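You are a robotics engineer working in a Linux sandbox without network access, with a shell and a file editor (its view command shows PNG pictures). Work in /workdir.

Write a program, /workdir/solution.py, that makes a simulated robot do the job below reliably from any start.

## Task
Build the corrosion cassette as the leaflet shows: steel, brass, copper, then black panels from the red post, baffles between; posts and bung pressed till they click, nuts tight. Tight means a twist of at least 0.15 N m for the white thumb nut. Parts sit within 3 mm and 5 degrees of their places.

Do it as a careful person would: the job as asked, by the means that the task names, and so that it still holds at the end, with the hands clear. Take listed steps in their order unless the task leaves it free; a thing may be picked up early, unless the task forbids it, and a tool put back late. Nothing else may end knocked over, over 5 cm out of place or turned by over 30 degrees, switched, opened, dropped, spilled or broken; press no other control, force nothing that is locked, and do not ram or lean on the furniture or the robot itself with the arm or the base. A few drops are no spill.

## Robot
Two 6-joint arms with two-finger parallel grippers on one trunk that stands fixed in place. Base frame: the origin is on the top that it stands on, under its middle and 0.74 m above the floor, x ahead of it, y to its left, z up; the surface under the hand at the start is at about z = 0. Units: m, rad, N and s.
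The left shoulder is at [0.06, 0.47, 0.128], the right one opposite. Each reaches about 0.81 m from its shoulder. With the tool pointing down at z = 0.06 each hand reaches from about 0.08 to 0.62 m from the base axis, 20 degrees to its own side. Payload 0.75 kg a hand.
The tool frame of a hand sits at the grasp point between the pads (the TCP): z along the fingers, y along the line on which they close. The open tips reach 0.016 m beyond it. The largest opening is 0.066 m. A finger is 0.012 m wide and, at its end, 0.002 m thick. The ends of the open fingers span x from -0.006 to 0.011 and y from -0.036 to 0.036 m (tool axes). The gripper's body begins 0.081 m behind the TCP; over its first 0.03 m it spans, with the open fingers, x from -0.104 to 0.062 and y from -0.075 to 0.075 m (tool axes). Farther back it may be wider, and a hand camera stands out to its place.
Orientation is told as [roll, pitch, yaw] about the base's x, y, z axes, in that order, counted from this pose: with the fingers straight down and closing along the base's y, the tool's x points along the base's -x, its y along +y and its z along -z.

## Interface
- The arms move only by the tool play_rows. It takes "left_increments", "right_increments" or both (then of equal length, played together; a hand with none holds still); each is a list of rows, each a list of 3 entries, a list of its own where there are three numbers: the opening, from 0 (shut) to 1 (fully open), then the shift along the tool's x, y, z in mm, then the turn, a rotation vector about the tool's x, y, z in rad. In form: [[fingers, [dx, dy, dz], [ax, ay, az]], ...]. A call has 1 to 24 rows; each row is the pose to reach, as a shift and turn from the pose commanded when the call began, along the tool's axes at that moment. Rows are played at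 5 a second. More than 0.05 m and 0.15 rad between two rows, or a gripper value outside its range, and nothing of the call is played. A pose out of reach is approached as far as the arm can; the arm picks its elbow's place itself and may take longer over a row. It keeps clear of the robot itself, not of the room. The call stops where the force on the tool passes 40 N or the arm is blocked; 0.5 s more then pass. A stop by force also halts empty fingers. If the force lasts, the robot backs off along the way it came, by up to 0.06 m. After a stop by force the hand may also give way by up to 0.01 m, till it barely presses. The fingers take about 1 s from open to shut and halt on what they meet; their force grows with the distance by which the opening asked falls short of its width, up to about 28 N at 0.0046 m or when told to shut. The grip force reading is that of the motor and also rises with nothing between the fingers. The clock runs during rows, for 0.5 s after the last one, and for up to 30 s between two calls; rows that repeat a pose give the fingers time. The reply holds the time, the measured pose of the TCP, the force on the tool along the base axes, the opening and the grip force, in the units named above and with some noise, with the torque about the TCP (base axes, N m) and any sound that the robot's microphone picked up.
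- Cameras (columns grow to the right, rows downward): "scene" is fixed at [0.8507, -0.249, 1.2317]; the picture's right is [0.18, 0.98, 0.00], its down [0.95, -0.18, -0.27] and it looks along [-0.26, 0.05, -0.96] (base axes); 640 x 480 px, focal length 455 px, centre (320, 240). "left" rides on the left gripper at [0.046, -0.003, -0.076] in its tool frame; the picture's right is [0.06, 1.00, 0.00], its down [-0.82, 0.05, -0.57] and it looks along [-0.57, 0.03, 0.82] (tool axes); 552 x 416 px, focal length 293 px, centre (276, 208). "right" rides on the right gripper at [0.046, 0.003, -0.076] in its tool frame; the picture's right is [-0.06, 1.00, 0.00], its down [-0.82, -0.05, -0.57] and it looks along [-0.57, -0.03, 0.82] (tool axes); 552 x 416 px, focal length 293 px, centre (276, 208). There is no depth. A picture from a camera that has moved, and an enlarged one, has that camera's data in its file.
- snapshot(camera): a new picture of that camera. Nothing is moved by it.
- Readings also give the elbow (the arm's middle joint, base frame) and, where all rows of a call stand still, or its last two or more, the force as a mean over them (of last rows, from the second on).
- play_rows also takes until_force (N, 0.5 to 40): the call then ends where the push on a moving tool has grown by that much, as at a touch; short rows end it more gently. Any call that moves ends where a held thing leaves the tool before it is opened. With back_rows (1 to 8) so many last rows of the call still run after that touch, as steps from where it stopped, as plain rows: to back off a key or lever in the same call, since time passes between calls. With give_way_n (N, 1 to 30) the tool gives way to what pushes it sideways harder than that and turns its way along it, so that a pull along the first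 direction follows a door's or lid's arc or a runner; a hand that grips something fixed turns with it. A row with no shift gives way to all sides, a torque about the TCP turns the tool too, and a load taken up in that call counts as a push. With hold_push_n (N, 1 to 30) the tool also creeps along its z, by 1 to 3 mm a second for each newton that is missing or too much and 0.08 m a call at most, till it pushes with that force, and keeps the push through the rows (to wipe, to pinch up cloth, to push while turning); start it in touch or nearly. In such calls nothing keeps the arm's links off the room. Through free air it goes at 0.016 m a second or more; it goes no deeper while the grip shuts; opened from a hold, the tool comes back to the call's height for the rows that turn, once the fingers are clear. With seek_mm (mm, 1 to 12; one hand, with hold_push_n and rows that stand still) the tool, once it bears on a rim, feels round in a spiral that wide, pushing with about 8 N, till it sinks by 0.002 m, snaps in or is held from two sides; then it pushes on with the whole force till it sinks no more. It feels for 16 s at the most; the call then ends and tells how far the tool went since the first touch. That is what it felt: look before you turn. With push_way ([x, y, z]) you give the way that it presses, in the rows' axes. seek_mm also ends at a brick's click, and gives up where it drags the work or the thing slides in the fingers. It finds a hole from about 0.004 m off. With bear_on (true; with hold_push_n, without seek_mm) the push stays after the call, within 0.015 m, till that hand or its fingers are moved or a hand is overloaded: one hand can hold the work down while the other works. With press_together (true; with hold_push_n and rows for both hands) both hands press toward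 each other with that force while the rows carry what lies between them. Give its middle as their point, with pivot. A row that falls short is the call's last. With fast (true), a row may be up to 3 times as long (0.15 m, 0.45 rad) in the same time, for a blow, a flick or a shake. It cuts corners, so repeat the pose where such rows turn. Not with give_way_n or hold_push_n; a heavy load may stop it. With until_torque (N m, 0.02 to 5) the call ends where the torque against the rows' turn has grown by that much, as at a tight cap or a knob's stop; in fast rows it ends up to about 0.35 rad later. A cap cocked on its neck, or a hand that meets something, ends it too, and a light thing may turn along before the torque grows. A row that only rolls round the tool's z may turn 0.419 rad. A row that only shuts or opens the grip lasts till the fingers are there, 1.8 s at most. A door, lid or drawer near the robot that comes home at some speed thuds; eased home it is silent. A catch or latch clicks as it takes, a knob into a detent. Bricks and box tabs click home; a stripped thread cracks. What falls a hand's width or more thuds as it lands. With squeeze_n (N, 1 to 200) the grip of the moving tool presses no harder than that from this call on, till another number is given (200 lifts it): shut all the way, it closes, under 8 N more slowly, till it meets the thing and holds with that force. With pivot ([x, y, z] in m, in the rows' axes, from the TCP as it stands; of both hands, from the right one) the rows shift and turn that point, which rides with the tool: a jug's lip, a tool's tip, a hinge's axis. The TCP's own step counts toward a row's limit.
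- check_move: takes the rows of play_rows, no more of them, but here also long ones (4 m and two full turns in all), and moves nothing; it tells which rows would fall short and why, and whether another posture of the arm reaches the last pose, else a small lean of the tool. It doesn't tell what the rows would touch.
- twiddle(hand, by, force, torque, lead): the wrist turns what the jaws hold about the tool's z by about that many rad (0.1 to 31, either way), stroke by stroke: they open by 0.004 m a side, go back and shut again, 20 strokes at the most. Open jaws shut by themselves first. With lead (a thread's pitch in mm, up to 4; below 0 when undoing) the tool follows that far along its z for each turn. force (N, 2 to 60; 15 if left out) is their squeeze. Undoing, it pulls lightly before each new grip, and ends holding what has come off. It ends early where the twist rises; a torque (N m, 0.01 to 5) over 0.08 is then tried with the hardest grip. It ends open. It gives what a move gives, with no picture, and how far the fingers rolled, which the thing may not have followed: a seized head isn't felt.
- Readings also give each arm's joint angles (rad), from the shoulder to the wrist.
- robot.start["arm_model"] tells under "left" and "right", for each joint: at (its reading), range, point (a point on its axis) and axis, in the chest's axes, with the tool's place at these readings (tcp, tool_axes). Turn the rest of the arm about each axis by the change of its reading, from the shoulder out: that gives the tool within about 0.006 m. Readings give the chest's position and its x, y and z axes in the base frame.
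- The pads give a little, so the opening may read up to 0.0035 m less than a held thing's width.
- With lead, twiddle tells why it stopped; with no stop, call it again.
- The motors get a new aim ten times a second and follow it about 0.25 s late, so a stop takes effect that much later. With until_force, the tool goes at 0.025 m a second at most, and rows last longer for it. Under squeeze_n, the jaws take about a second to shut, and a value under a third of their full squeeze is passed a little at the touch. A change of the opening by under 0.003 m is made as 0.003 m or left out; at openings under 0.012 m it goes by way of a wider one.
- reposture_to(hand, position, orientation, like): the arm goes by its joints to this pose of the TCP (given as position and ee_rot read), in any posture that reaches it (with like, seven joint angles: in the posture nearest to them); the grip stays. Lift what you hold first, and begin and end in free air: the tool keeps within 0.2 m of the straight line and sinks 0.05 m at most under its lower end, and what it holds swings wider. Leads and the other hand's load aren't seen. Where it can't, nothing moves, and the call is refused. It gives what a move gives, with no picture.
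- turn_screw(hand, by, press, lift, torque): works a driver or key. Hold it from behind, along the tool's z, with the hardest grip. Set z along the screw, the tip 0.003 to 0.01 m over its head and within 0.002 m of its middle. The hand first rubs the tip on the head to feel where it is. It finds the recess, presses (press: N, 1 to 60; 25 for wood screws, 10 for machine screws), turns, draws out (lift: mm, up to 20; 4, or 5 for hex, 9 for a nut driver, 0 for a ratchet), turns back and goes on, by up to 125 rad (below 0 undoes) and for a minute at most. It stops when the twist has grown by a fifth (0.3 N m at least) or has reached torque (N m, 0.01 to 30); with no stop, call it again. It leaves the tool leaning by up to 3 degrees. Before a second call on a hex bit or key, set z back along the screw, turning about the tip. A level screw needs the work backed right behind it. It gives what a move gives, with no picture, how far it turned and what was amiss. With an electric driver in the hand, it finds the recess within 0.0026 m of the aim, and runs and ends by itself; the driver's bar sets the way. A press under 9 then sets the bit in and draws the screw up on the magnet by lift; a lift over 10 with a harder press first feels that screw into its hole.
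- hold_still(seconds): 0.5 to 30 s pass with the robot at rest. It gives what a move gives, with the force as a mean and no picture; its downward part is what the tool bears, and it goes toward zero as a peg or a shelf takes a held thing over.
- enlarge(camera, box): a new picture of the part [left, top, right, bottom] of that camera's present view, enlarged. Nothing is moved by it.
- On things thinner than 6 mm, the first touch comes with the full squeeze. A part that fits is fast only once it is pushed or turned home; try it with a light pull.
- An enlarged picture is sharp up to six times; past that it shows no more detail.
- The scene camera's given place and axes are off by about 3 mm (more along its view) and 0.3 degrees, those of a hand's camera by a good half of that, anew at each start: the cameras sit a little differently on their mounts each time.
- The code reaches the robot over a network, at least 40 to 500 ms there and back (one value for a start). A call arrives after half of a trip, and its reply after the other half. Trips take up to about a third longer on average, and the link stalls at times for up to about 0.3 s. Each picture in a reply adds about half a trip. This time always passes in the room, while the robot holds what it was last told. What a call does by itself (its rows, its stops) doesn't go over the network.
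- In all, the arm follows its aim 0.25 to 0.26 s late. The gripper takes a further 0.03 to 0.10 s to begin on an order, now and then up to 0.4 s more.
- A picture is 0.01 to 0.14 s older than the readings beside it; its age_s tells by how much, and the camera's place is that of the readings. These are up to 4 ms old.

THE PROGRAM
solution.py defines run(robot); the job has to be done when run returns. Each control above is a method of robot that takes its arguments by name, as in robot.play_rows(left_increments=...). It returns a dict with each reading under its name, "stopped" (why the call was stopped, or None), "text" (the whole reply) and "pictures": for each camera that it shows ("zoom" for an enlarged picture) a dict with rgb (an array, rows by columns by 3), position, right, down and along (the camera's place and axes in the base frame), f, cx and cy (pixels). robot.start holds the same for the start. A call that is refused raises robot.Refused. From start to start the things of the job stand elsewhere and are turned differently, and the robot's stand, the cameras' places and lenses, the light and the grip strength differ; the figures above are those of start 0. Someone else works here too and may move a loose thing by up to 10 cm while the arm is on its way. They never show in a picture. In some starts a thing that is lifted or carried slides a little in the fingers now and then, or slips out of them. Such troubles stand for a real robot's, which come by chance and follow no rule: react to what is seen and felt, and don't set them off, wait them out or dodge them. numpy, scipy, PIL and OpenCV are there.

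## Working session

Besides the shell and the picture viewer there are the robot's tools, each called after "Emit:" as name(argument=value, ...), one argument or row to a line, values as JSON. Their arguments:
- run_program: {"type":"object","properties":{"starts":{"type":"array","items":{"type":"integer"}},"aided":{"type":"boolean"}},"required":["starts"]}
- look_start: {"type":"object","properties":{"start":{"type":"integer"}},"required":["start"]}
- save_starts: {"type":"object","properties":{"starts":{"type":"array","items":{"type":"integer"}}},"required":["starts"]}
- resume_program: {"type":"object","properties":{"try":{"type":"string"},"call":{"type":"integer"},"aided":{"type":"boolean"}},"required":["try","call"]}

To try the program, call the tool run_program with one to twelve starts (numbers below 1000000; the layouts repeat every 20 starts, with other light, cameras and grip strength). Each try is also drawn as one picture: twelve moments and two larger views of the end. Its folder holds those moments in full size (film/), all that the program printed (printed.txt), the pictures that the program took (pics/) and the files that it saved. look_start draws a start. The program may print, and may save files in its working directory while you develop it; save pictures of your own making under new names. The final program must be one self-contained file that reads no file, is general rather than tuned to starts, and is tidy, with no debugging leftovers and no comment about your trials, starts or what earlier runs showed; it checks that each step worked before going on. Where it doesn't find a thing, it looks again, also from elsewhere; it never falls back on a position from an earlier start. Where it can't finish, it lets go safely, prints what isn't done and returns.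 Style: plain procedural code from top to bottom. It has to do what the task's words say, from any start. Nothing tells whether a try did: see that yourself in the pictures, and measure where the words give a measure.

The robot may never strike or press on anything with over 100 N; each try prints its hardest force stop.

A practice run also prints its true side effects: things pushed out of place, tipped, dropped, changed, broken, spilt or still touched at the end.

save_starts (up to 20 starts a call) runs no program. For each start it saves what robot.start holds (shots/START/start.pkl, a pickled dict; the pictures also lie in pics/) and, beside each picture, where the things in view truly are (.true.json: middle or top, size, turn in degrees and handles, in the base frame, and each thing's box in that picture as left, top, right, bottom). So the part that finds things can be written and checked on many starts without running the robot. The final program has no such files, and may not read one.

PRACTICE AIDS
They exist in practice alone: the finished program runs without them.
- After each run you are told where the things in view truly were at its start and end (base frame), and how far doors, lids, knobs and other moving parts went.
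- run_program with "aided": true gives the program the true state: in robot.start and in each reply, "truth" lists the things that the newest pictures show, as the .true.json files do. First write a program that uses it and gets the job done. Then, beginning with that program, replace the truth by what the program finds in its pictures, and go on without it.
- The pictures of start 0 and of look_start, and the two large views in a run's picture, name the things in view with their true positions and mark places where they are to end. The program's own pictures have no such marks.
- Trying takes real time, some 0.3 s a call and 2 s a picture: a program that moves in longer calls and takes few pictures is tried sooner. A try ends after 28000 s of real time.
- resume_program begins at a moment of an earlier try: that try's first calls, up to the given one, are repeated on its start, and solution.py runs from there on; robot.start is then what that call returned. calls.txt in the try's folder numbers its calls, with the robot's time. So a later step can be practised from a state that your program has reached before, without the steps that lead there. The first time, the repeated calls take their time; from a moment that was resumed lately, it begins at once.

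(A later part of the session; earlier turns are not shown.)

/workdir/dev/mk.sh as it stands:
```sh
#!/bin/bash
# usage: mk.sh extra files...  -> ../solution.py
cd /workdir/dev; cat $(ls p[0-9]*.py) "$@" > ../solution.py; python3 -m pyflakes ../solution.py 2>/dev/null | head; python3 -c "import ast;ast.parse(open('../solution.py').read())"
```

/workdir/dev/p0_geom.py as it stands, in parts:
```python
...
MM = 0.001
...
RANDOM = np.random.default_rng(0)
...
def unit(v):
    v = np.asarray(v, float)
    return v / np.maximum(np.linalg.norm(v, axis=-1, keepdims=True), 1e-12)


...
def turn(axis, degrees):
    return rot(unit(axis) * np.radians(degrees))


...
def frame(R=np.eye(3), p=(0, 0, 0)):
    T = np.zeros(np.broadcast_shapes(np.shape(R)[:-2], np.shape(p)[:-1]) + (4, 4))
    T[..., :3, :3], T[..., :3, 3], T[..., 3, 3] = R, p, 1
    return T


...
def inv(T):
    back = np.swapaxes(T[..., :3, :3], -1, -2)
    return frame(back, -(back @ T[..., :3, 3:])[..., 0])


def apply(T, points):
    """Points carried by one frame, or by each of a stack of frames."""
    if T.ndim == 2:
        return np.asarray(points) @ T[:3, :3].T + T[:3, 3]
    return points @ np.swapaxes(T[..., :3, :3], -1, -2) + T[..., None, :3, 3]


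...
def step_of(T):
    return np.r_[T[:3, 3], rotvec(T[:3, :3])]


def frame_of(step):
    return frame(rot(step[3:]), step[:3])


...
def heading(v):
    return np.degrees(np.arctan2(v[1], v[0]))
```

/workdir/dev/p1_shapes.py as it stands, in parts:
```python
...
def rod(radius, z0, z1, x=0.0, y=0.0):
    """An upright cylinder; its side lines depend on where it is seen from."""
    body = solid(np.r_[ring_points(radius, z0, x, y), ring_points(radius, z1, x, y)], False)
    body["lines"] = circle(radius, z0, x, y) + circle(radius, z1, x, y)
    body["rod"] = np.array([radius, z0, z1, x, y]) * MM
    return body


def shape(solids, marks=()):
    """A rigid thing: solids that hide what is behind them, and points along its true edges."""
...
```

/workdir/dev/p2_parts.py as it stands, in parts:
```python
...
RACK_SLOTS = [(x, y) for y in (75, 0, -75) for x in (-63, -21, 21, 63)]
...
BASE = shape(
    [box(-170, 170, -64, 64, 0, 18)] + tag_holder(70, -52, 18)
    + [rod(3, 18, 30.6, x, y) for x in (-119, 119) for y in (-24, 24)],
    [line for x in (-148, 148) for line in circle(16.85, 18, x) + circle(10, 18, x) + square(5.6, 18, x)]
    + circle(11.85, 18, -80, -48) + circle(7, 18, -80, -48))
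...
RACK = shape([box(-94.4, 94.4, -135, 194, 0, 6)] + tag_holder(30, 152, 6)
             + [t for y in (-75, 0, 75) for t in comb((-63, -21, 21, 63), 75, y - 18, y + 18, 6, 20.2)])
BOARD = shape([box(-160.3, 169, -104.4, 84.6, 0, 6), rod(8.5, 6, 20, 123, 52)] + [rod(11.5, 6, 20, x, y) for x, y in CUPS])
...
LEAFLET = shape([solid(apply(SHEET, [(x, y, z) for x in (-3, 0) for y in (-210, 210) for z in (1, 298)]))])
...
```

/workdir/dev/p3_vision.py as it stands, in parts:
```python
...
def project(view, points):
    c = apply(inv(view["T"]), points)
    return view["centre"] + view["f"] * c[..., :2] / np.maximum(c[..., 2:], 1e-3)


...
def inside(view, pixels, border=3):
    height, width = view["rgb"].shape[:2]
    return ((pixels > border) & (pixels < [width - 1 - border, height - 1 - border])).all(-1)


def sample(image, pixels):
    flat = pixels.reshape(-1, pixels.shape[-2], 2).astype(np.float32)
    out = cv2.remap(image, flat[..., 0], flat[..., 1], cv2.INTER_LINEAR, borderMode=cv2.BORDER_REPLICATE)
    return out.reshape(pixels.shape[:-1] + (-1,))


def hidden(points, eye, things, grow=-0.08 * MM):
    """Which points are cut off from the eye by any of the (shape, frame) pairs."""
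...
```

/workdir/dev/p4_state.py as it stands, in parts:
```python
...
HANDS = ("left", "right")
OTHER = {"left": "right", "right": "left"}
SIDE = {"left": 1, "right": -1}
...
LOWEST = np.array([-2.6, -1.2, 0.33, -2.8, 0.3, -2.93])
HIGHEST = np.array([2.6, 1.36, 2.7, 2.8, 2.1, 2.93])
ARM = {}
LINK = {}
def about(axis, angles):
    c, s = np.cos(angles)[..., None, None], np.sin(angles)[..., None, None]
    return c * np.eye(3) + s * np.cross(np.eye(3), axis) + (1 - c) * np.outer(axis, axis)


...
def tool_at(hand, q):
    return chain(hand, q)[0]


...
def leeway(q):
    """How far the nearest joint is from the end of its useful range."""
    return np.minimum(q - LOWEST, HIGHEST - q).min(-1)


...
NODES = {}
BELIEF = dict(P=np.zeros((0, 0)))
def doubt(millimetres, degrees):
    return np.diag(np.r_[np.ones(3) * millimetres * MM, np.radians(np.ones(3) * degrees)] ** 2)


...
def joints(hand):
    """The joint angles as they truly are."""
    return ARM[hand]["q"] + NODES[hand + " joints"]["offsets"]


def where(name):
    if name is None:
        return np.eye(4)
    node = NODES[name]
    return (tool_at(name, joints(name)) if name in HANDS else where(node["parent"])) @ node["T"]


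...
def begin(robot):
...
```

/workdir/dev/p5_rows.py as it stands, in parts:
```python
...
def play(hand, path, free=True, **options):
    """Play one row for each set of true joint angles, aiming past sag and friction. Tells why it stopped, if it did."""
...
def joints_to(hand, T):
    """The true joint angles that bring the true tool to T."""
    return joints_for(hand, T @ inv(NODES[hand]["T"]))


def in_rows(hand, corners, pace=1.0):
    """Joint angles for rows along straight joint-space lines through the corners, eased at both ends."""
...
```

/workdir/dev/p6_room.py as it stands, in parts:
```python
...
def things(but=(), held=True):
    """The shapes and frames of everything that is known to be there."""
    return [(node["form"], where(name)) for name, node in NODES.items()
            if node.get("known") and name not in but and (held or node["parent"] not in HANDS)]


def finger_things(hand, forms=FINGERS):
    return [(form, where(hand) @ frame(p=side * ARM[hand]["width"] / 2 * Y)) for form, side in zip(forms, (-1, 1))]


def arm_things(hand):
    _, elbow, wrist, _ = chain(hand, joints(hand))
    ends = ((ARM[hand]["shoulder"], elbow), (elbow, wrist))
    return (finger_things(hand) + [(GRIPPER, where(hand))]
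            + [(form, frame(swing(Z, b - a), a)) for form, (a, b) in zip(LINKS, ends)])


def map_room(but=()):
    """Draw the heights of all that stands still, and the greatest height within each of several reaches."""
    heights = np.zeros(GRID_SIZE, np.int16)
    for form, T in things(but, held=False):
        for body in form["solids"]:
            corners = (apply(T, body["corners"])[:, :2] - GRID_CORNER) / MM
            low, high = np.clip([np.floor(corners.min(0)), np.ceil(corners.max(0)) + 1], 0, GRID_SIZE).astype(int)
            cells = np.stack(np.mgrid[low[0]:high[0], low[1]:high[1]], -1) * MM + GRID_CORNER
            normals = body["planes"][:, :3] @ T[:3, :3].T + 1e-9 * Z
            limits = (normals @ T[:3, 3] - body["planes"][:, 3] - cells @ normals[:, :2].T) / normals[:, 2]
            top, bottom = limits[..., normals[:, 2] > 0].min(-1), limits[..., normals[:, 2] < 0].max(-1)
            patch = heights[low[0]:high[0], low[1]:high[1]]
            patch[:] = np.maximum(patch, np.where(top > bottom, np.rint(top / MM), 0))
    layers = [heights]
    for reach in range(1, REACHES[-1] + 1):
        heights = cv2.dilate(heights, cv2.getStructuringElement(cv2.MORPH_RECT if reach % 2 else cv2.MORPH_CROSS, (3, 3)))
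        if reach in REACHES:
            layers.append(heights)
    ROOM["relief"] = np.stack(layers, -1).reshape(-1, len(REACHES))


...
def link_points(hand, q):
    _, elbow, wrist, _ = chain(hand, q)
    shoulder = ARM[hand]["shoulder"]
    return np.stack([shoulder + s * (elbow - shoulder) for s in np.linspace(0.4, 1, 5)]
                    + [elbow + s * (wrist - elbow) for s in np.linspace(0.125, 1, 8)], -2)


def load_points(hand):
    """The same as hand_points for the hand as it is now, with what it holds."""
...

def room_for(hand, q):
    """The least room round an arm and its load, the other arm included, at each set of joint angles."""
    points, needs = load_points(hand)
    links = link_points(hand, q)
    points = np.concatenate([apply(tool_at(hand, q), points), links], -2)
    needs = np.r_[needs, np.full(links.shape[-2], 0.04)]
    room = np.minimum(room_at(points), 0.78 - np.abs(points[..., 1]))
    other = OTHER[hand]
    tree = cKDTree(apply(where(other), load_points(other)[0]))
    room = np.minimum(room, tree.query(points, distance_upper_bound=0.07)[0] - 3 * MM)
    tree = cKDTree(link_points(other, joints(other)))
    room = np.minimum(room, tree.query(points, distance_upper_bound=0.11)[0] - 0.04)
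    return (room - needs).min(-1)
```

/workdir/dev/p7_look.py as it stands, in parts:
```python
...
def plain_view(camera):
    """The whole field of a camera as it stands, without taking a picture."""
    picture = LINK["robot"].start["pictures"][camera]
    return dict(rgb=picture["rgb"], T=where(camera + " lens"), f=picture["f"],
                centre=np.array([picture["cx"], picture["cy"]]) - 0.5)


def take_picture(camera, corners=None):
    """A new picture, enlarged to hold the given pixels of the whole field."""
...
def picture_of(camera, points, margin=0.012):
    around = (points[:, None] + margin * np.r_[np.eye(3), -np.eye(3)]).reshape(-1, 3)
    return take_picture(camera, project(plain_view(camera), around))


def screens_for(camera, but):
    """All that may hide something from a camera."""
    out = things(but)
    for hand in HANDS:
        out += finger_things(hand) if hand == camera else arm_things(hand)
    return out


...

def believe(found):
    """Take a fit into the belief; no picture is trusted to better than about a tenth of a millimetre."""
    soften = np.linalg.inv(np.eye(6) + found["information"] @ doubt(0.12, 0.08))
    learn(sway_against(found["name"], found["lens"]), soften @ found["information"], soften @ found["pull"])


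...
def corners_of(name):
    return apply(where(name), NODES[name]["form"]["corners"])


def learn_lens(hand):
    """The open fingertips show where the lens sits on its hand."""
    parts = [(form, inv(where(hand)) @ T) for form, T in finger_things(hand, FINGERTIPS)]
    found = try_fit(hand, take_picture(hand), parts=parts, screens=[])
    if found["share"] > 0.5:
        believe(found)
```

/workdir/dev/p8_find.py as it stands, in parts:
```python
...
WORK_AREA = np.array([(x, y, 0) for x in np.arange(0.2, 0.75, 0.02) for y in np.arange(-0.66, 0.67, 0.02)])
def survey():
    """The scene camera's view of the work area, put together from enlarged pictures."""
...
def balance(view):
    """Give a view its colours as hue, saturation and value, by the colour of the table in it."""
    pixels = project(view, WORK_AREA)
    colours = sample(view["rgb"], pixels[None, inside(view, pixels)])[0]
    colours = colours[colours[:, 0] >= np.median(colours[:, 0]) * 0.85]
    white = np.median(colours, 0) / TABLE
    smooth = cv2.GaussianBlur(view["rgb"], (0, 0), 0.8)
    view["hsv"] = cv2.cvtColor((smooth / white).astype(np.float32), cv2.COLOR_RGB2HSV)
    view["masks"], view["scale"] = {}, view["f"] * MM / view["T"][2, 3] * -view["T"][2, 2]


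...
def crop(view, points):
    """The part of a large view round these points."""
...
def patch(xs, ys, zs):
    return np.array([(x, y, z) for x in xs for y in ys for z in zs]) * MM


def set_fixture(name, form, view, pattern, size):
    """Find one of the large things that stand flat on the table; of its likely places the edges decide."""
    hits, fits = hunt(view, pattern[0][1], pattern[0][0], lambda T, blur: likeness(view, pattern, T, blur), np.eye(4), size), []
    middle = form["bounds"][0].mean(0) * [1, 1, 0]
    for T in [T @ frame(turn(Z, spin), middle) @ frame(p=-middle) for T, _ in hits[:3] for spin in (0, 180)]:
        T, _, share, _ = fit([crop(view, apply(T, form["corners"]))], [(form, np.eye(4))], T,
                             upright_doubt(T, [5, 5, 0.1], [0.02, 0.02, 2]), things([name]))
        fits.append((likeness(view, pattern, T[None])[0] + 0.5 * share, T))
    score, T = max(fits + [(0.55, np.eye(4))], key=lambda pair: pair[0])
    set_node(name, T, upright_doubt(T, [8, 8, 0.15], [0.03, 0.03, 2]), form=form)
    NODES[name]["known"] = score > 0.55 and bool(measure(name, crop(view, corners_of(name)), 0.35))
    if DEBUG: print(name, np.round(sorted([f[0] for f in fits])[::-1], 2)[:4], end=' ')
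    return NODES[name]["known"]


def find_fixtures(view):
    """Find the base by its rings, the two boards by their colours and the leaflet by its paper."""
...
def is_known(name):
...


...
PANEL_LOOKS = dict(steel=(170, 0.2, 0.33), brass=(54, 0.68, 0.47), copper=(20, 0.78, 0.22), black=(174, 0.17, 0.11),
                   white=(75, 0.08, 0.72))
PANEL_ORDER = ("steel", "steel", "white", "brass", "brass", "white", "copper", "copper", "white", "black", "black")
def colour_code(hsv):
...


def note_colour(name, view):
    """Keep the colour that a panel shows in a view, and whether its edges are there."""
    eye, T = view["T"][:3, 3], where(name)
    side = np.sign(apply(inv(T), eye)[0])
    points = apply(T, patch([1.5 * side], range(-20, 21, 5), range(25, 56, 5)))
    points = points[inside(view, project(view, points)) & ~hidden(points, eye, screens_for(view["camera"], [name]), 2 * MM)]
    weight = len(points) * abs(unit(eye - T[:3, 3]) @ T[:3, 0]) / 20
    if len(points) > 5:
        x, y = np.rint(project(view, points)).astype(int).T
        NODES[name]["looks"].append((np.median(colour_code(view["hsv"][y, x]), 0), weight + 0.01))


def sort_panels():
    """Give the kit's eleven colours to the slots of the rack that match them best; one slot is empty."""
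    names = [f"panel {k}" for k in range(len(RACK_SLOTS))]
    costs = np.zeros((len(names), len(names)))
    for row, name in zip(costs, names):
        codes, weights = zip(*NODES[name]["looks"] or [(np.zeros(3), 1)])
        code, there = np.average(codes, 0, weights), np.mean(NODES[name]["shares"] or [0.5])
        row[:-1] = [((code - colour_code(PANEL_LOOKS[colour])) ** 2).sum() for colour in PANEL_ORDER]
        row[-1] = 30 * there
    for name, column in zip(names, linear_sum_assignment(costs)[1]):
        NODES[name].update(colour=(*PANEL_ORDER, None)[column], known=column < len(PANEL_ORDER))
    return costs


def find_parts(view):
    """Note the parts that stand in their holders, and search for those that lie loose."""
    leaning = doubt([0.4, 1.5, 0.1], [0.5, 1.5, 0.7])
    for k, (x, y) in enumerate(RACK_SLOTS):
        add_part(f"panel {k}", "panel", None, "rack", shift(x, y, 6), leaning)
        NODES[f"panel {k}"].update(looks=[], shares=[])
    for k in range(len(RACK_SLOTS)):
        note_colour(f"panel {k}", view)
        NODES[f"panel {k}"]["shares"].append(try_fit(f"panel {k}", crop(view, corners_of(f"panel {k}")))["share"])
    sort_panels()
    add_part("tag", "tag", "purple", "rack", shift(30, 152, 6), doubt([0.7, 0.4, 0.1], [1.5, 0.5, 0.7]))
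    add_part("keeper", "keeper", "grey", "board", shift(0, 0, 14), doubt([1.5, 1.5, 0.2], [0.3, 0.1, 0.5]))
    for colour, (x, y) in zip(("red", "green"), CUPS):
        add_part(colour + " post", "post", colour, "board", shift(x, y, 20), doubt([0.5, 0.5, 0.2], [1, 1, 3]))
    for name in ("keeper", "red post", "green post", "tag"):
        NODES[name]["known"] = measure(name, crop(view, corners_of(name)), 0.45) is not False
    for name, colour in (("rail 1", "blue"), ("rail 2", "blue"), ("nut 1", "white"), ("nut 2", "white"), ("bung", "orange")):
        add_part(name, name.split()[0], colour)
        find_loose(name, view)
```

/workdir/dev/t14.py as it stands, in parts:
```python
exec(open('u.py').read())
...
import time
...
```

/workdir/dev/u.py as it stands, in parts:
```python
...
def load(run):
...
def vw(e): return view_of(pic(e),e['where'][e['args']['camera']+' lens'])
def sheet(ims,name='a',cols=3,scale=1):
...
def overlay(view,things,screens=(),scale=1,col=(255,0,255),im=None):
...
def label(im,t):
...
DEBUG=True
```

```bash
cd /workdir/dev
cat > p6t_travel.py <<'EOF'


# ---------------------------------------------------------------- getting about

class Trouble(Exception):
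    """A step did not work out as planned."""


def strain(q):
    """What a posture costs: an elbow near straight is clumsy, and so is any joint near its end."""
    near_end = np.delete(np.minimum(q - LOWEST, HIGHEST - q), 2, -1).min(-1)
    cost = np.interp(q[..., 2], [0.33, 0.5, 0.7, 1.0], [6, 2.5, 0.8, 0]) + np.interp(near_end, [0, 0.2], [1.5, 0])
    return np.where(leeway(q) < 0, np.inf, cost)


def resting_posture(hand):
    return np.array([SIDE[hand] * 0.45, -0.3, 2.0, 0, 1.3, 0])


def shortfall(hand, corners):
    """How much room a way through joint space lacks; little is asked for near its ends."""
    path = in_rows(hand, np.array(corners), 0.6)
    path = np.r_[[corners[0]], path]
    room = room_for(hand, path)
    gone = np.r_[0, np.cumsum(np.linalg.norm(np.diff(tool_at(hand, path)[:, :3, 3], axis=0), axis=1))]
    wanted = np.minimum(np.minimum(room[0] + 0.25 * gone, room[-1] + 0.25 * (gone[-1] - gone)) - 3 * MM, 25 * MM)
    return (wanted - room).max()


def route_to(hand, goal):
    """The shortest way with room enough: straight, lifted at either end, or drawn in on the way."""
    start, up, routes = joints(hand), np.eye(6)[1], []
    for first in (0, 0.1, 0.2, 0.35, 0.55):
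        for last in (0, 0.1, 0.2, 0.35, 0.55):
            a, b = start - first * up, goal - last * up
            routes.append([start, a, b, goal])
            if first == last:
                routes += [[start, a, (a + b) / 2 + np.array([0, -1, 1, 0, 0, 0]) * tuck, b, goal] for tuck in (0.3, 0.7)]
                routes += [[start, a, np.r_[p[:k], q[k:]], b, goal] for p, q in ((a, b), (b, a)) for k in (1, 3)]
    routes = [route for route in routes if leeway(np.array(route)).min() >= min(leeway(start), leeway(goal), 0) - 0.05]
    routes.sort(key=lambda route: np.linalg.norm(np.diff(route, axis=0) * [1, 1, 0.7, 0.3, 0.3, 0.2], axis=1).sum())
    best = (np.inf, None)
    for route in routes:
        best = min(best, (shortfall(hand, route), route), key=lambda pair: pair[0])
        if best[0] <= 0:
            break
    return best


def travel(hand, goal, make_way=True):
    """Go to a posture round everything; the other arm makes way if it has to."""
    other = OTHER[hand]
    for _ in range(3):
        if make_way and room_for(hand, goal[None], alone=True)[0] > room_for(hand, goal[None])[0] < 15 * MM:
            rest(other)
        lack, route = route_to(hand, goal)
        if lack > 5 * MM and make_way and np.abs(joints(other) - resting_posture(other)).max() > 0.1:
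            rest(other)
            lack, route = route_to(hand, goal)
        if lack > 18 * MM:
            raise Trouble(f"no free way for the {hand} arm")
        if not play(hand, in_rows(hand, np.array(route))):
            return
    raise Trouble(f"the {hand} arm is held up on its way")


def rest(hand):
    if np.abs(joints(hand) - resting_posture(hand)).max() > 0.05:
        travel(hand, resting_posture(hand), False)
EOF
python3 - <<'EOF'
s=open('/workdir/dev/p6_room.py').read()
s=s.replace('''def room_for(hand, q):''','''def room_for(hand, q, alone=False):''')
s=s.replace('''    other = OTHER[hand]
    tree = cKDTree(apply(where(other), load_points(other)[0]))
    room = np.minimum(room, tree.query(points, distance_upper_bound=0.07)[0] - 3 * MM)
    tree = cKDTree(link_points(other, joints(other)))
    room = np.minimum(room, tree.query(points, distance_upper_bound=0.11)[0] - 0.04)
    return (room - needs).min(-1)
''','''    other = OTHER[hand]
    for cloud, radius in () if alone else ((apply(where(other), load_points(other)[0]), 3 * MM),
                                           (link_points(other, joints(other)), 0.04)):
        near = ((points > cloud.min(0) - 0.11) & (points < cloud.max(0) + 0.11)).all(-1)
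        room[near] = np.minimum(room[near], cKDTree(cloud).query(points[near], distance_upper_bound=radius + 0.07)[0] - radius)
    return (room - needs).min(-1)
''')
s=s.replace("    for form, T in things(but, held=False):\n","    for form, T in things(but, held=False) + [(FOOT, frame(p=ARM[hand][\"shoulder\"] * [1, 1, 0])) for hand in HANDS]:\n")
open('/workdir/dev/p6_room.py','w').write(s)
s=open('/workdir/dev/p2_parts.py').read()
s+="FOOT = shape([rod(110, 0, 15), rod(75, 15, 90)])\n"
open('/workdir/dev/p2_parts.py','w').write(s)
s=open('/workdir/dev/p7_look.py').read()
s+='''

def sight(hand, tool, groups, screens):
    """How much of each group of points a hand's camera would see from a tool frame: the least share."""
    view = dict(plain_view(hand), T=tool @ NODES[hand + " lens"]["T"])
    own = [(form, tool @ inv(where(hand)) @ T) for form, T in finger_things(hand)]
    points = np.concatenate(groups)
    seen = inside(view, project(view, points), 15) & ((points - view["T"][:3, 3]) @ view["T"][:3, 2] > 0.03)
    seen[seen] = ~hidden(points[seen], view["T"][:3, 3], own, 3 * MM)
    seen[seen] = ~hidden(points[seen], view["T"][:3, 3], screens)
    return min(part.mean() for part in np.split(seen, np.cumsum([len(group) for group in groups])[:-1]))


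def aim_camera(hand, groups, distance, liking, but=(), content=np.inf):
    """Bring a hand's camera to where it sees the groups of points well, from a direction that it likes.

    It stays where it is if that costs less than it is content with, or about as little as any other place."""
    count, target = 5000, np.mean([group.mean(0) for group in groups], 0)
    ways = unit(RANDOM.normal(size=(count, 3)))
    ways[:, 2] = np.abs(ways[:, 2])
    sideways = unit(np.cross(ways, RANDOM.normal(size=(count, 3))))
    R = np.stack([sideways, np.cross(-ways, sideways), -ways], -1) @ about(X, RANDOM.uniform(-0.4, 0.05, count))
    cameras = frame(R, target + ways * distance * RANDOM.uniform(0.8, 2, (count, 1)))
    tools = np.r_[where(hand)[None], cameras @ inv(NODES[hand + " lens"]["T"])]
    q = joints_to(hand, tools)
    eyes = (tools @ NODES[hand + " lens"]["T"])[:, :3, 3] - target
    costs = 0.5 * strain(q) + 3 * np.abs(np.log(np.linalg.norm(eyes, axis=1) / distance)) + liking(unit(eyes))
    costs[1:] += 0.7 + 0.3 * np.linalg.norm(q[1:] - q[0], axis=1)
    order = np.r_[0, np.argsort(costs[1:])[:240] + 1]
    order = order[np.isfinite(costs[order])]
    screens, best = things(but) + arm_things(OTHER[hand]), (np.inf, None)
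    for batch in np.array_split(order, 12):
        if len(batch) and costs[batch].min() < best[0]:
            for k in batch[room_for(hand, q[batch]) > np.where(batch, 30 * MM, 20 * MM)]:
                cost = costs[k] + 8 * (1 - sight(hand, tools[k], groups, screens)) if costs[k] < best[0] else np.inf
                best = min(best, (cost - 100 * (k == 0 and cost < content), k), key=lambda pair: pair[0])
    if best[1]:
        travel(hand, q[best[1]], False)
    return best[1] is not None


def look_at(camera, names, points=None):
    """Take a picture of some things, or of some points on them, and measure each."""
    view = picture_of(camera, np.concatenate([corners_of(name) for name in names]) if points is None else points)
    return [measure(name, view) for name in names]
'''
s=s.replace("but=(), content=np.inf)","but=(), content=0.0)")
open('/workdir/dev/p7_look.py','w').write(s)
s=open('/workdir/dev/p8_find.py').read()
s=s.replace('''    pixels = project(view, WORK_AREA)
    colours = sample(view["rgb"], pixels[None, inside(view, pixels)])[0]
''','''    points = WORK_AREA[inside(view, project(view, WORK_AREA)) & ((WORK_AREA - view["T"][:3, 3]) @ view["T"][:3, 2] > 0.05)]
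    bare = ~hidden(points, view["T"][:3, 3], screens_for(view["camera"], ()), 5 * MM) & (points[:, 0] < 0.7)
    colours = sample(view["rgb"], project(view, points[None, bare if bare.sum() > 10 else slice(None)]))[0]
''')
s=s.replace("    if DEBUG: print(name, np.round(sorted([f[0] for f in fits])[::-1], 2)[:4], end=' ')\n","")
s=s.replace('''    for k in range(len(RACK_SLOTS)):
        note_colour(f"panel {k}", view)
        NODES[f"panel {k}"]["shares"].append(try_fit(f"panel {k}", crop(view, corners_of(f"panel {k}")))["share"])
    sort_panels()
''','''    sort_panels(view)
''')
a=s.index('def note_colour');b=s.index('def find_parts')
s=s[:a]+'''def note_colour(name, view):
    """Keep the colour that a panel shows in a view, and whether its edges are there."""
    eye, T = view["T"][:3, 3], where(name)
    points = apply(T, patch([1.5 * np.sign(apply(inv(T), eye)[0])], range(-20, 21, 5), range(25, 56, 5)))
    points = points[inside(view, project(view, points)) & ~hidden(points, eye, screens_for(view["camera"], [name]), 2 * MM)]
    if len(points) > 5:
        x, y = np.rint(project(view, points)).astype(int).T
        weight = len(points) * (unit(eye - T[:3, 3]) @ T[:3, 0]) ** 2 + 0.01
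        NODES[name]["looks"].append((np.median(colour_code(view["hsv"][y, x]), 0), weight))
    found = try_fit(name, crop(view, corners_of(name)))
    NODES[name]["shares"].append((found["share"], found["count"] + 0.01))


def sort_panels(view):
    """Give the kit's eleven colours to the slots of the rack that match them best; one slot is empty."""
    names = [f"panel {k}" for k in range(len(RACK_SLOTS))]
    costs = np.zeros((len(names), len(names)))
    for row, name in zip(costs, names):
        note_colour(name, view)
        code, there = (np.average([value for value, _ in notes], 0, [weight for _, weight in notes])
                       for notes in (NODES[name]["looks"], NODES[name]["shares"]))
        row[:-1] = [np.linalg.norm(code - colour_code(PANEL_LOOKS[colour])) ** 1.5 for colour in PANEL_ORDER]
        row[-1] = 40 * there
    for name, column in zip(names, linear_sum_assignment(costs)[1]):
        NODES[name].update(colour=(*PANEL_ORDER, None)[column], known=column < len(PANEL_ORDER))


'''+s[b:]
s=s.replace('update(looks=[], shares=[])','update(looks=[(np.zeros(3), 1e-6)], shares=[])')
s+='''

def get_bearings(hand):
    """A few looks from different sides tell how an arm truly stands against its readings."""
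    own, sure = ("board" if hand == "left" else "rack"), False
    learn_lens(hand)
    for name, azimuth in (("base", 130), (own, 70), (own, 250), ("base", 60), (own, 0), ("base", 180)):
        way = turn(Z, SIDE[hand] * azimuth) @ unit([1, 0, 1.1])
        plate = apply(where(name), NODES[name]["form"]["solids"][0]["corners"]) + 0.01 * Z
        plate = (plate + plate.mean(0)) / 2
        if not aim_camera(hand, [plate], 0.28, lambda ways: 6 * (1 - ways @ way), list(NODES)):
            continue
        view = take_picture(hand)
        if not sure:
            parts = [(form, inv(where("base")) @ T) for form, T in things(["leaflet"])]
            found = try_fit("base", view, parts=parts, screens=finger_things(hand))
            if found["share"] < 0.55 or found["count"] < 100:
                continue
            believe(found, doubt(1.5, 0.5))
        sure = any([measure(other, view) for other in ("base", own, "keeper", "rail 1", "rail 2") if is_known(other)])
        if sure and name == "rack":
            balance(view)
            sort_panels(view)
    return sure


def take_stock():
    """Move both arms out of the view, find everything, and let each arm get its bearings."""
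    for hand in HANDS:
        lifted = joints(hand) + [0, -0.25, 0.1, 0, 0, 0]
        play(hand, in_rows(hand, np.array([joints(hand), lifted, resting_posture(hand)])))
    for _ in range(3):
        view = survey()
        if find_fixtures(view):
            break
    else:
        raise Trouble("the base, the boards or the leaflet cannot be seen")
    find_parts(view)
    map_room()
    for hand in HANDS:
        if not (get_bearings(hand) or get_bearings(hand)):
            raise Trouble(f"the {hand} camera does not show the work")
        rest(hand)
'''
open('/workdir/dev/p8_find.py','w').write(s)
s=open('/workdir/dev/p7_look.py').read()
s=s.replace('''def believe(found):''','''def believe(found, floor=doubt(0.12, 0.08)):''').replace('''found["information"] @ doubt(0.12, 0.08))''','''found["information"] @ floor)''')
open('/workdir/dev/p7_look.py','w').write(s)
EOF
cat > dbg.py <<'EOF'


# ---- dev logging
import pickle, time, copy, traceback
LOG=[];TXT=[];T0=time.time()
def say(*a):
    TXT.append(f'[{len(LOG)}] '+' '.join(str(np.round(x,2).tolist()) if isinstance(x,(np.ndarray,float,np.floating)) else str(x) for x in a))
_call=call
def call(control,**a):
    r=_call(control,**a)
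    e=dict(name=control,args=a,r={k:v for k,v in r.items() if k!='pictures'},n=len(LOG),last={k:v for k,v in LINK['reply'].items() if k not in('pictures','text','truth')},fits=[])
    e['pics']={k:{**p,'rgb':cv2.imencode('.jpg',p['rgb'][:,:,::-1],[1,93])[1]} for k,p in r.get('pictures',{}).items()} or None
    e['arm']={h:{k:copy.copy(ARM[h][k]) for k in('q','aim','lag','lead','opening','holds','width')} for h in HANDS}
    e['where']={k:where(k) for k in NODES if 'joints' not in k};e['known']=[k for k in NODES if NODES[k].get('known')]
    e['offsets']={h:NODES[h+' joints']['offsets'] for h in HANDS}
    LOG.append(e)
    if r.get('stopped'): say('STOP',r['stopped'])
    if 'sound' in r.get('text','').lower() or 'click' in r.get('text','').lower(): say('SOUND',[l for l in r['text'].split('\n') if 'sound' in l.lower() or 'click' in l.lower()])
    return r
_try_fit=try_fit
def try_fit(name,view,*a,**k):
    f=_try_fit(name,view,*a,**k)
    if LOG and LOG[-1]['pics']: LOG[-1]['fits'].append(dict(name=name,rel=inv(view['T'])@f['T'],share=f['share'],count=f['count'],step=f['step'],info=f['information']))
    return f
_measure=measure
def measure(name,view,*a,**k):
    r=_measure(name,view,*a,**k)
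    if LOG[-1]['fits']:
        f=LOG[-1]['fits'][-1];say('  fit',view['camera'],name,r,f['share'],f['count'],np.round(f['step'][:3]*1e3,1),np.round(np.degrees(f['step'][3:]),1))
    return r
def save():
    open('log.txt','w').write('\n'.join(TXT)+'\n');pickle.dump(dict(log=LOG,start=LINK['robot'].start),open('log.pkl','wb'))
def snap_state(name='state'):
    keep=lambda d:{k:v for k,v in d.items() if k not in('kind','form')}
    pickle.dump(dict(n=len(LOG),nodes={k:keep(v) for k,v in NODES.items()},P=BELIEF['P'],arm=ARM),open(name+'.pkl','wb'))
EOF
cat > e7.py <<'EOF'


def run(robot):
    begin(robot)
    try:
        take_stock()
        for h in HANDS: say(h,np.degrees(NODES[h+' joints']['offsets']),np.degrees(np.sqrt(np.diag(BELIEF['P'])[NODES[h+' joints']['at']])),step_of(inv(ARM[h]['mount'])@NODES[h+' lens']['T'])*1e3)
        for n in NODES:
            if is_known(n): say(n,NODES[n].get('colour'),where(n)[:3,3]*1e3,heading(where(n)[:3,0]))
    except Exception: print(traceback.format_exc())
    finally: say('time',time.time()-T0);save()
EOF
./mk.sh dbg.py e7.py
```

```text
(no output)
```

Emit:
run_program(
  starts=[0,3],
)

```text
start 0: the program ran to its end; ended at 33 s after 30 calls; force stops 0; side effects: none; picture: runs/011_start0/film.png
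truly, at the start (base frame, m): cassette base middle [0.49, -0.013, 0.016], turned 85.0 degrees; slotted rail middle [0.582, 0.216, 0.017], turned 178.0 degrees; slotted rail middle [0.515, 0.274, 0.017], turned 180.0 degrees; steel panel middle [0.55, -0.279, 0.036], turned 90.0 degrees; steel panel middle [0.625, -0.321, 0.036], turned 90.0 degrees; white baffle middle [0.475, -0.363, 0.036], turned 90.0 degrees; brass panel middle [0.475, -0.321, 0.036], turned 90.0 degrees; white baffle middle [0.55, -0.363, 0.036], turned 90.0 degrees; copper panel middle [0.625, -0.363, 0.036], turned 90.0 degrees; white baffle middle [0.475, -0.279, 0.036], turned 90.0 degrees; anodised panel middle [0.625, -0.279, 0.036], turned 90.0 degrees; anodised panel middle [0.55, -0.321, 0.036], turned 90.0 degrees; keeper bar middle [0.516, 0.32, 0.02], turned 180.0 degrees; purple lot tag middle [0.398, -0.27, 0.027], turned 90.0 degrees; red post middle [0.395, 0.372, 0.061], turned 90.0 degrees; white thumb nut middle [0.522, 0.372, 0.017], turned 90.0 degrees
truly, at the end (base frame, m): cassette base middle [0.49, -0.013, 0.016], turned 85.0 degrees; slotted rail middle [0.582, 0.216, 0.017], turned 178.0 degrees; slotted rail middle [0.515, 0.274, 0.017], turned 180.0 degrees; steel panel middle [0.55, -0.279, 0.036], turned 90.0 degrees; steel panel middle [0.625, -0.321, 0.036], turned 90.0 degrees; white baffle middle [0.475, -0.363, 0.036], turned 90.0 degrees; brass panel middle [0.475, -0.321, 0.036], turned 90.0 degrees; white baffle middle [0.55, -0.363, 0.036], turned 90.0 degrees; copper panel middle [0.625, -0.363, 0.036], turned 90.0 degrees; white baffle middle [0.475, -0.279, 0.036], turned 90.0 degrees; anodised panel middle [0.625, -0.279, 0.036], turned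 90.0 degrees; anodised panel middle [0.55, -0.321, 0.036], turned 90.0 degrees; keeper bar middle [0.516, 0.32, 0.02], turned 180.0 degrees; purple lot tag middle [0.398, -0.27, 0.027], turned 90.0 degrees; red post middle [0.395, 0.372, 0.061], turned 90.0 degrees; white thumb nut middle [0.522, 0.372, 0.017], turned 90.0 degrees

start 3: the program ran to its end; ended at 47 s after 32 calls; force stops 0; side effects: none; picture: runs/011_start3/film.png
truly, at the start (base frame, m): cassette base middle [0.429, -0.165, 0.016], turned 80.0 degrees; slotted rail middle [0.595, -0.157, 0.011], turned -111.0 degrees; slotted rail middle [0.466, 0.123, 0.017], turned 179.0 degrees; steel panel middle [0.489, -0.438, 0.036], turned 89.0 degrees; steel panel middle [0.564, -0.481, 0.036], turned 89.0 degrees; white baffle middle [0.413, -0.52, 0.036], turned 89.0 degrees; brass panel middle [0.565, -0.397, 0.036], turned 89.0 degrees; brass panel middle [0.414, -0.478, 0.036], turned 89.0 degrees; white baffle middle [0.488, -0.522, 0.036], turned 89.0 degrees; copper panel middle [0.563, -0.523, 0.036], turned 89.0 degrees; copper panel middle [0.49, -0.396, 0.036], turned 89.0 degrees; white baffle middle [0.414, -0.436, 0.036], turned 89.0 degrees; anodised panel middle [0.564, -0.439, 0.036], turned 89.0 degrees; anodised panel middle [0.489, -0.48, 0.036], turned 89.0 degrees; keeper bar middle [0.467, 0.169, 0.02], turned 179.0 degrees; purple lot tag middle [0.338, -0.426, 0.027], turned 89.0 degrees
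truly, at the end (base frame, m): cassette base middle [0.429, -0.165, 0.016], turned 80.0 degrees; slotted rail middle [0.595, -0.157, 0.011], turned -111.0 degrees; slotted rail middle [0.466, 0.123, 0.017], turned 179.0 degrees; steel panel middle [0.489, -0.438, 0.036], turned 89.0 degrees; steel panel middle [0.564, -0.481, 0.036], turned 89.0 degrees; white baffle middle [0.413, -0.52, 0.036], turned 89.0 degrees; brass panel middle [0.565, -0.397, 0.036], turned 89.0 degrees; brass panel middle [0.414, -0.478, 0.036], turned 89.0 degrees; white baffle middle [0.488, -0.522, 0.036], turned 89.0 degrees; copper panel middle [0.563, -0.523, 0.036], turned 89.0 degrees; copper panel middle [0.49, -0.396, 0.036], turned 89.0 degrees; white baffle middle [0.414, -0.436, 0.036], turned 89.0 degrees; anodised panel middle [0.564, -0.439, 0.036], turned 89.0 degrees; anodised panel middle [0.489, -0.48, 0.036], turned 89.0 degrees; keeper bar middle [0.467, 0.169, 0.02], turned 179.0 degrees; purple lot tag middle [0.338, -0.426, 0.027], turned 89.0 degrees
Traceback (most recent call last):
  File "solution.py", line 1464, in run
    take_stock()
    ~~~~~~~~~~^^
  File "solution.py", line 1422, in take_stock
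    raise Trouble(f"the {hand} camera does not show the work")
<run_path>.Trouble: the left camera does not show the work
```

```bash
cd /workdir/dev; cat ../runs/011_start0/log.txt | cut -c1-130 | head -70; grep -v scene ../runs/011_start3/log.txt | cut -c1-130 | head -20
cat >> u.py <<'EOF'
def form_of(n):
    w=n.split()
    return dict(base=BASE,rack=RACK,board=BOARD,leaflet=LEAFLET).get(n) or (KINDS[w[0]] if w[0] in KINDS else KINDS[w[-1]])['form']
def show(L,ids,cols=3,scale=1,prior=False,name='a'):
    ims=[]
    for k in ids:
        e=L[k];v=vw(e);v['T']=np.eye(4);im=v['rgb'].copy()
        for f in e['fits']:
            if f['name'] in HANDS: continue
            if prior: im=overlay(v,[(form_of(f['name']),f['rel']@inv(frame_of(f['step'])))],col=(0,255,255),im=im)
            im=overlay(v,[(form_of(f['name']),f['rel'])],im=im)
        if scale!=1: im=cv2.resize(im,None,fx=scale,fy=scale,interpolation=cv2.INTER_AREA)
        ims.append(label(im,f"{k} {e['args']['camera']} "+' '.join(f"{f['name']}:{f['share']:.2f}" for f in e['fits'][:3])))
    sheet(ims,name,cols)
def pics_in(L,a=0,b=10**9): return [e['n'] for e in L if e['pics'] and e['name'] in('snapshot','enlarge') and a<=e['n']<=b]
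EOF
cat > v.py <<'EOF'
exec(open('/workdir/dev/u.py').read())
# usage: v.py run from to [cols scale prior]
L=load(sys.argv[1]);a=sys.argv[2:]
ids=[int(x) for x in a[0].split(',')] if ',' in a[0] else pics_in(L,*map(int,a[0].split('-')))
show(L,ids,int(a[1]) if len(a)>1 else 3,float(a[2]) if len(a)>2 else 1,len(a)>3)
EOF
python3 v.py 011_start3 17-40 4 0.7 p
```

```text
[9]   fit scene base True 0.92 350 [-0.0, -0.0, 0.1] [0.2, 0.1, 0.0]
[9]   fit scene rack True 0.83 350 [0.5, -3.1, 3.3] [0.1, 0.3, -0.0]
[9]   fit scene board True 0.79 350 [1.4, 4.4, -0.1] [-0.1, 0.1, 0.3]
[9]   fit scene leaflet True 0.77 350 [6.8, 3.0, 0.8] [0.0, 0.4, 0.1]
[9]   fit scene keeper True 0.98 350 [0.2, 0.1, -0.3] [0.1, -0.1, -0.1]
[9]   fit scene red post True 0.99 112 [-0.6, 0.6, -0.0] [0.4, 0.4, -0.0]
[9]   fit scene green post True 0.97 117 [-0.4, 0.5, -0.1] [0.5, 0.3, 0.0]
[9]   fit scene tag True 0.96 48 [-0.2, -0.1, 0.3] [-0.2, 0.0, -0.1]
[10]   fit scene rail 1 True 0.94 350 [3.4, 3.8, -0.4] [0.1, -0.2, 0.3]
[11]   fit scene rail 2 True 0.95 350 [3.4, 2.9, -0.3] [-0.8, -0.4, 0.2]
[12]   fit scene nut 1 True 0.96 136 [-3.8, -1.4, -0.3] [4.9, 1.4, -0.0]
[13]   fit scene nut 2 True 0.97 151 [1.2, -5.2, 1.4] [-1.3, -0.5, 0.0]
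[14]   fit scene bung True 0.95 115 [4.2, -0.3, -3.6] [0.1, -0.3, -0.0]
[16]   fit left base None 0.0 0 [0.0, 0.0, 0.0] [0.0, 0.0, 0.0]
[16]   fit left board True 0.98 112 [-2.2, 1.3, -5.3] [-2.0, 0.5, -0.6]
[16]   fit left keeper None 0.0 0 [0.0, 0.0, 0.0] [0.0, 0.0, 0.0]
[16]   fit left rail 1 None 0.0 0 [0.0, 0.0, 0.0] [0.0, 0.0, 0.0]
[16]   fit left rail 2 None 0.0 0 [0.0, 0.0, 0.0] [0.0, 0.0, 0.0]
[17]   fit left base None 0.0 0 [0.0, 0.0, 0.0] [0.0, 0.0, 0.0]
[17]   fit left board True 0.98 113 [0.9, -0.8, 0.3] [-1.3, -0.1, -0.0]
[17]   fit left keeper None 0.0 0 [0.0, 0.0, 0.0] [0.0, 0.0, 0.0]
[17]   fit left rail 1 None 0.0 0 [0.0, 0.0, 0.0] [0.0, 0.0, 0.0]
[17]   fit left rail 2 None 0.0 0 [0.0, 0.0, 0.0] [0.0, 0.0, 0.0]
[18]   fit left base None 0.0 0 [0.0, 0.0, 0.0] [0.0, 0.0, 0.0]
[18]   fit left board True 0.98 113 [0.7, -0.5, 0.3] [-0.9, -0.1, -0.0]
[18]   fit left keeper None 0.0 0 [0.0, 0.0, 0.0] [0.0, 0.0, 0.0]
[18]   fit left rail 1 None 0.0 0 [0.0, 0.0, 0.0] [0.0, 0.0, 0.0]
[18]   fit left rail 2 None 0.0 0 [0.0, 0.0, 0.0] [0.0, 0.0, 0.0]
[19]   fit left base None 0.0 0 [0.0, 0.0, 0.0] [0.0, 0.0, 0.0]
[19]   fit left board True 0.98 112 [0.6, -0.3, 0.3] [-0.7, -0.1, 0.0]
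[19]   fit left keeper None 0.0 0 [0.0, 0.0, 0.0] [0.0, 0.0, 0.0]
[19]   fit left rail 1 None 0.0 0 [0.0, 0.0, 0.0] [0.0, 0.0, 0.0]
[19]   fit left rail 2 None 0.0 0 [0.0, 0.0, 0.0] [0.0, 0.0, 0.0]
[20]   fit left base None 0.0 0 [0.0, 0.0, 0.0] [0.0, 0.0, 0.0]
[20]   fit left board True 0.98 112 [0.5, -0.2, 0.3] [-0.6, -0.1, 0.0]
[20]   fit left keeper None 0.0 0 [0.0, 0.0, 0.0] [0.0, 0.0, 0.0]
[20]   fit left rail 1 None 0.0 0 [0.0, 0.0, 0.0] [0.0, 0.0, 0.0]
[20]   fit left rail 2 None 0.0 0 [0.0, 0.0, 0.0] [0.0, 0.0, 0.0]
[21]   fit left base None 0.0 0 [0.0, 0.0, 0.0] [0.0, 0.0, 0.0]
[21]   fit left board True 0.98 112 [0.4, -0.1, 0.3] [-0.5, -0.1, 0.0]
[21]   fit left keeper None 0.0 0 [0.0, 0.0, 0.0] [0.0, 0.0, 0.0]
[21]   fit left rail 1 None 0.0 0 [0.0, 0.0, 0.0] [0.0, 0.0, 0.0]
[21]   fit left rail 2 None 0.0 0 [0.0, 0.0, 0.0] [0.0, 0.0, 0.0]
[24]   fit right base None 0.0 0 [0.0, 0.0, 0.0] [0.0, 0.0, 0.0]
[24]   fit right rack True 0.84 130 [-1.6, 1.8, -1.3] [0.6, 0.8, -0.8]
[24]   fit right keeper None 0.0 0 [0.0, 0.0, 0.0] [0.0, 0.0, 0.0]
[24]   fit right rail 1 None 0.0 0 [0.0, 0.0, 0.0] [0.0, 0.0, 0.0]
[24]   fit right rail 2 None 0.0 0 [0.0, 0.0, 0.0] [0.0, 0.0, 0.0]
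[25]   fit right base None 0.0 0 [0.0, 0.0, 0.0] [0.0, 0.0, 0.0]
[25]   fit right rack True 0.85 133 [-0.0, 1.1, -1.1] [0.4, 0.6, 0.2]
[25]   fit right keeper None 0.0 0 [0.0, 0.0, 0.0] [0.0, 0.0, 0.0]
[25]   fit right rail 1 None 0.0 0 [0.0, 0.0, 0.0] [0.0, 0.0, 0.0]
[25]   fit right rail 2 None 0.0 0 [0.0, 0.0, 0.0] [0.0, 0.0, 0.0]
[26]   fit right base None 0.0 0 [0.0, 0.0, 0.0] [0.0, 0.0, 0.0]
[26]   fit right rack True 0.86 132 [-0.6, 0.9, -0.1] [0.3, 0.3, 0.1]
[26]   fit right keeper None 0.0 0 [0.0, 0.0, 0.0] [0.0, 0.0, 0.0]
[26]   fit right rail 1 None 0.0 0 [0.0, 0.0, 0.0] [0.0, 0.0, 0.0]
[26]   fit right rail 2 None 0.0 0 [0.0, 0.0, 0.0] [0.0, 0.0, 0.0]
[27]   fit right base None 0.0 0 [0.0, 0.0, 0.0] [0.0, 0.0, 0.0]
[27]   fit right rack True 0.83 131 [-0.3, 0.5, -0.5] [0.2, 0.5, 0.1]
[27]   fit right keeper None 0.0 0 [0.0, 0.0, 0.0] [0.0, 0.0, 0.0]
[27]   fit right rail 1 None 0.0 0 [0.0, 0.0, 0.0] [0.0, 0.0, 0.0]
[27]   fit right rail 2 None 0.0 0 [0.0, 0.0, 0.0] [0.0, 0.0, 0.0]
[28]   fit right base None 0.0 0 [0.0, 0.0, 0.0] [0.0, 0.0, 0.0]
[28]   fit right rack True 0.86 133 [0.1, 0.3, -1.2] [0.2, 0.5, 0.1]
[28]   fit right keeper None 0.0 0 [0.0, 0.0, 0.0] [0.0, 0.0, 0.0]
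[28]   fit right rail 1 None 0.0 0 [0.0, 0.0, 0.0] [0.0, 0.0, 0.0]
[28]   fit right rail 2 None 0.0 0 [0.0, 0.0, 0.0] [0.0, 0.0, 0.0]
[29]   fit right base None 0.0 0 [0.0, 0.0, 0.0] [0.0, 0.0, 0.0]
[29]   fit right rack True 0.89 132 [-0.1, 0.6, -0.2] [0.2, 0.2, 0.1]
[32] time 54.49
```

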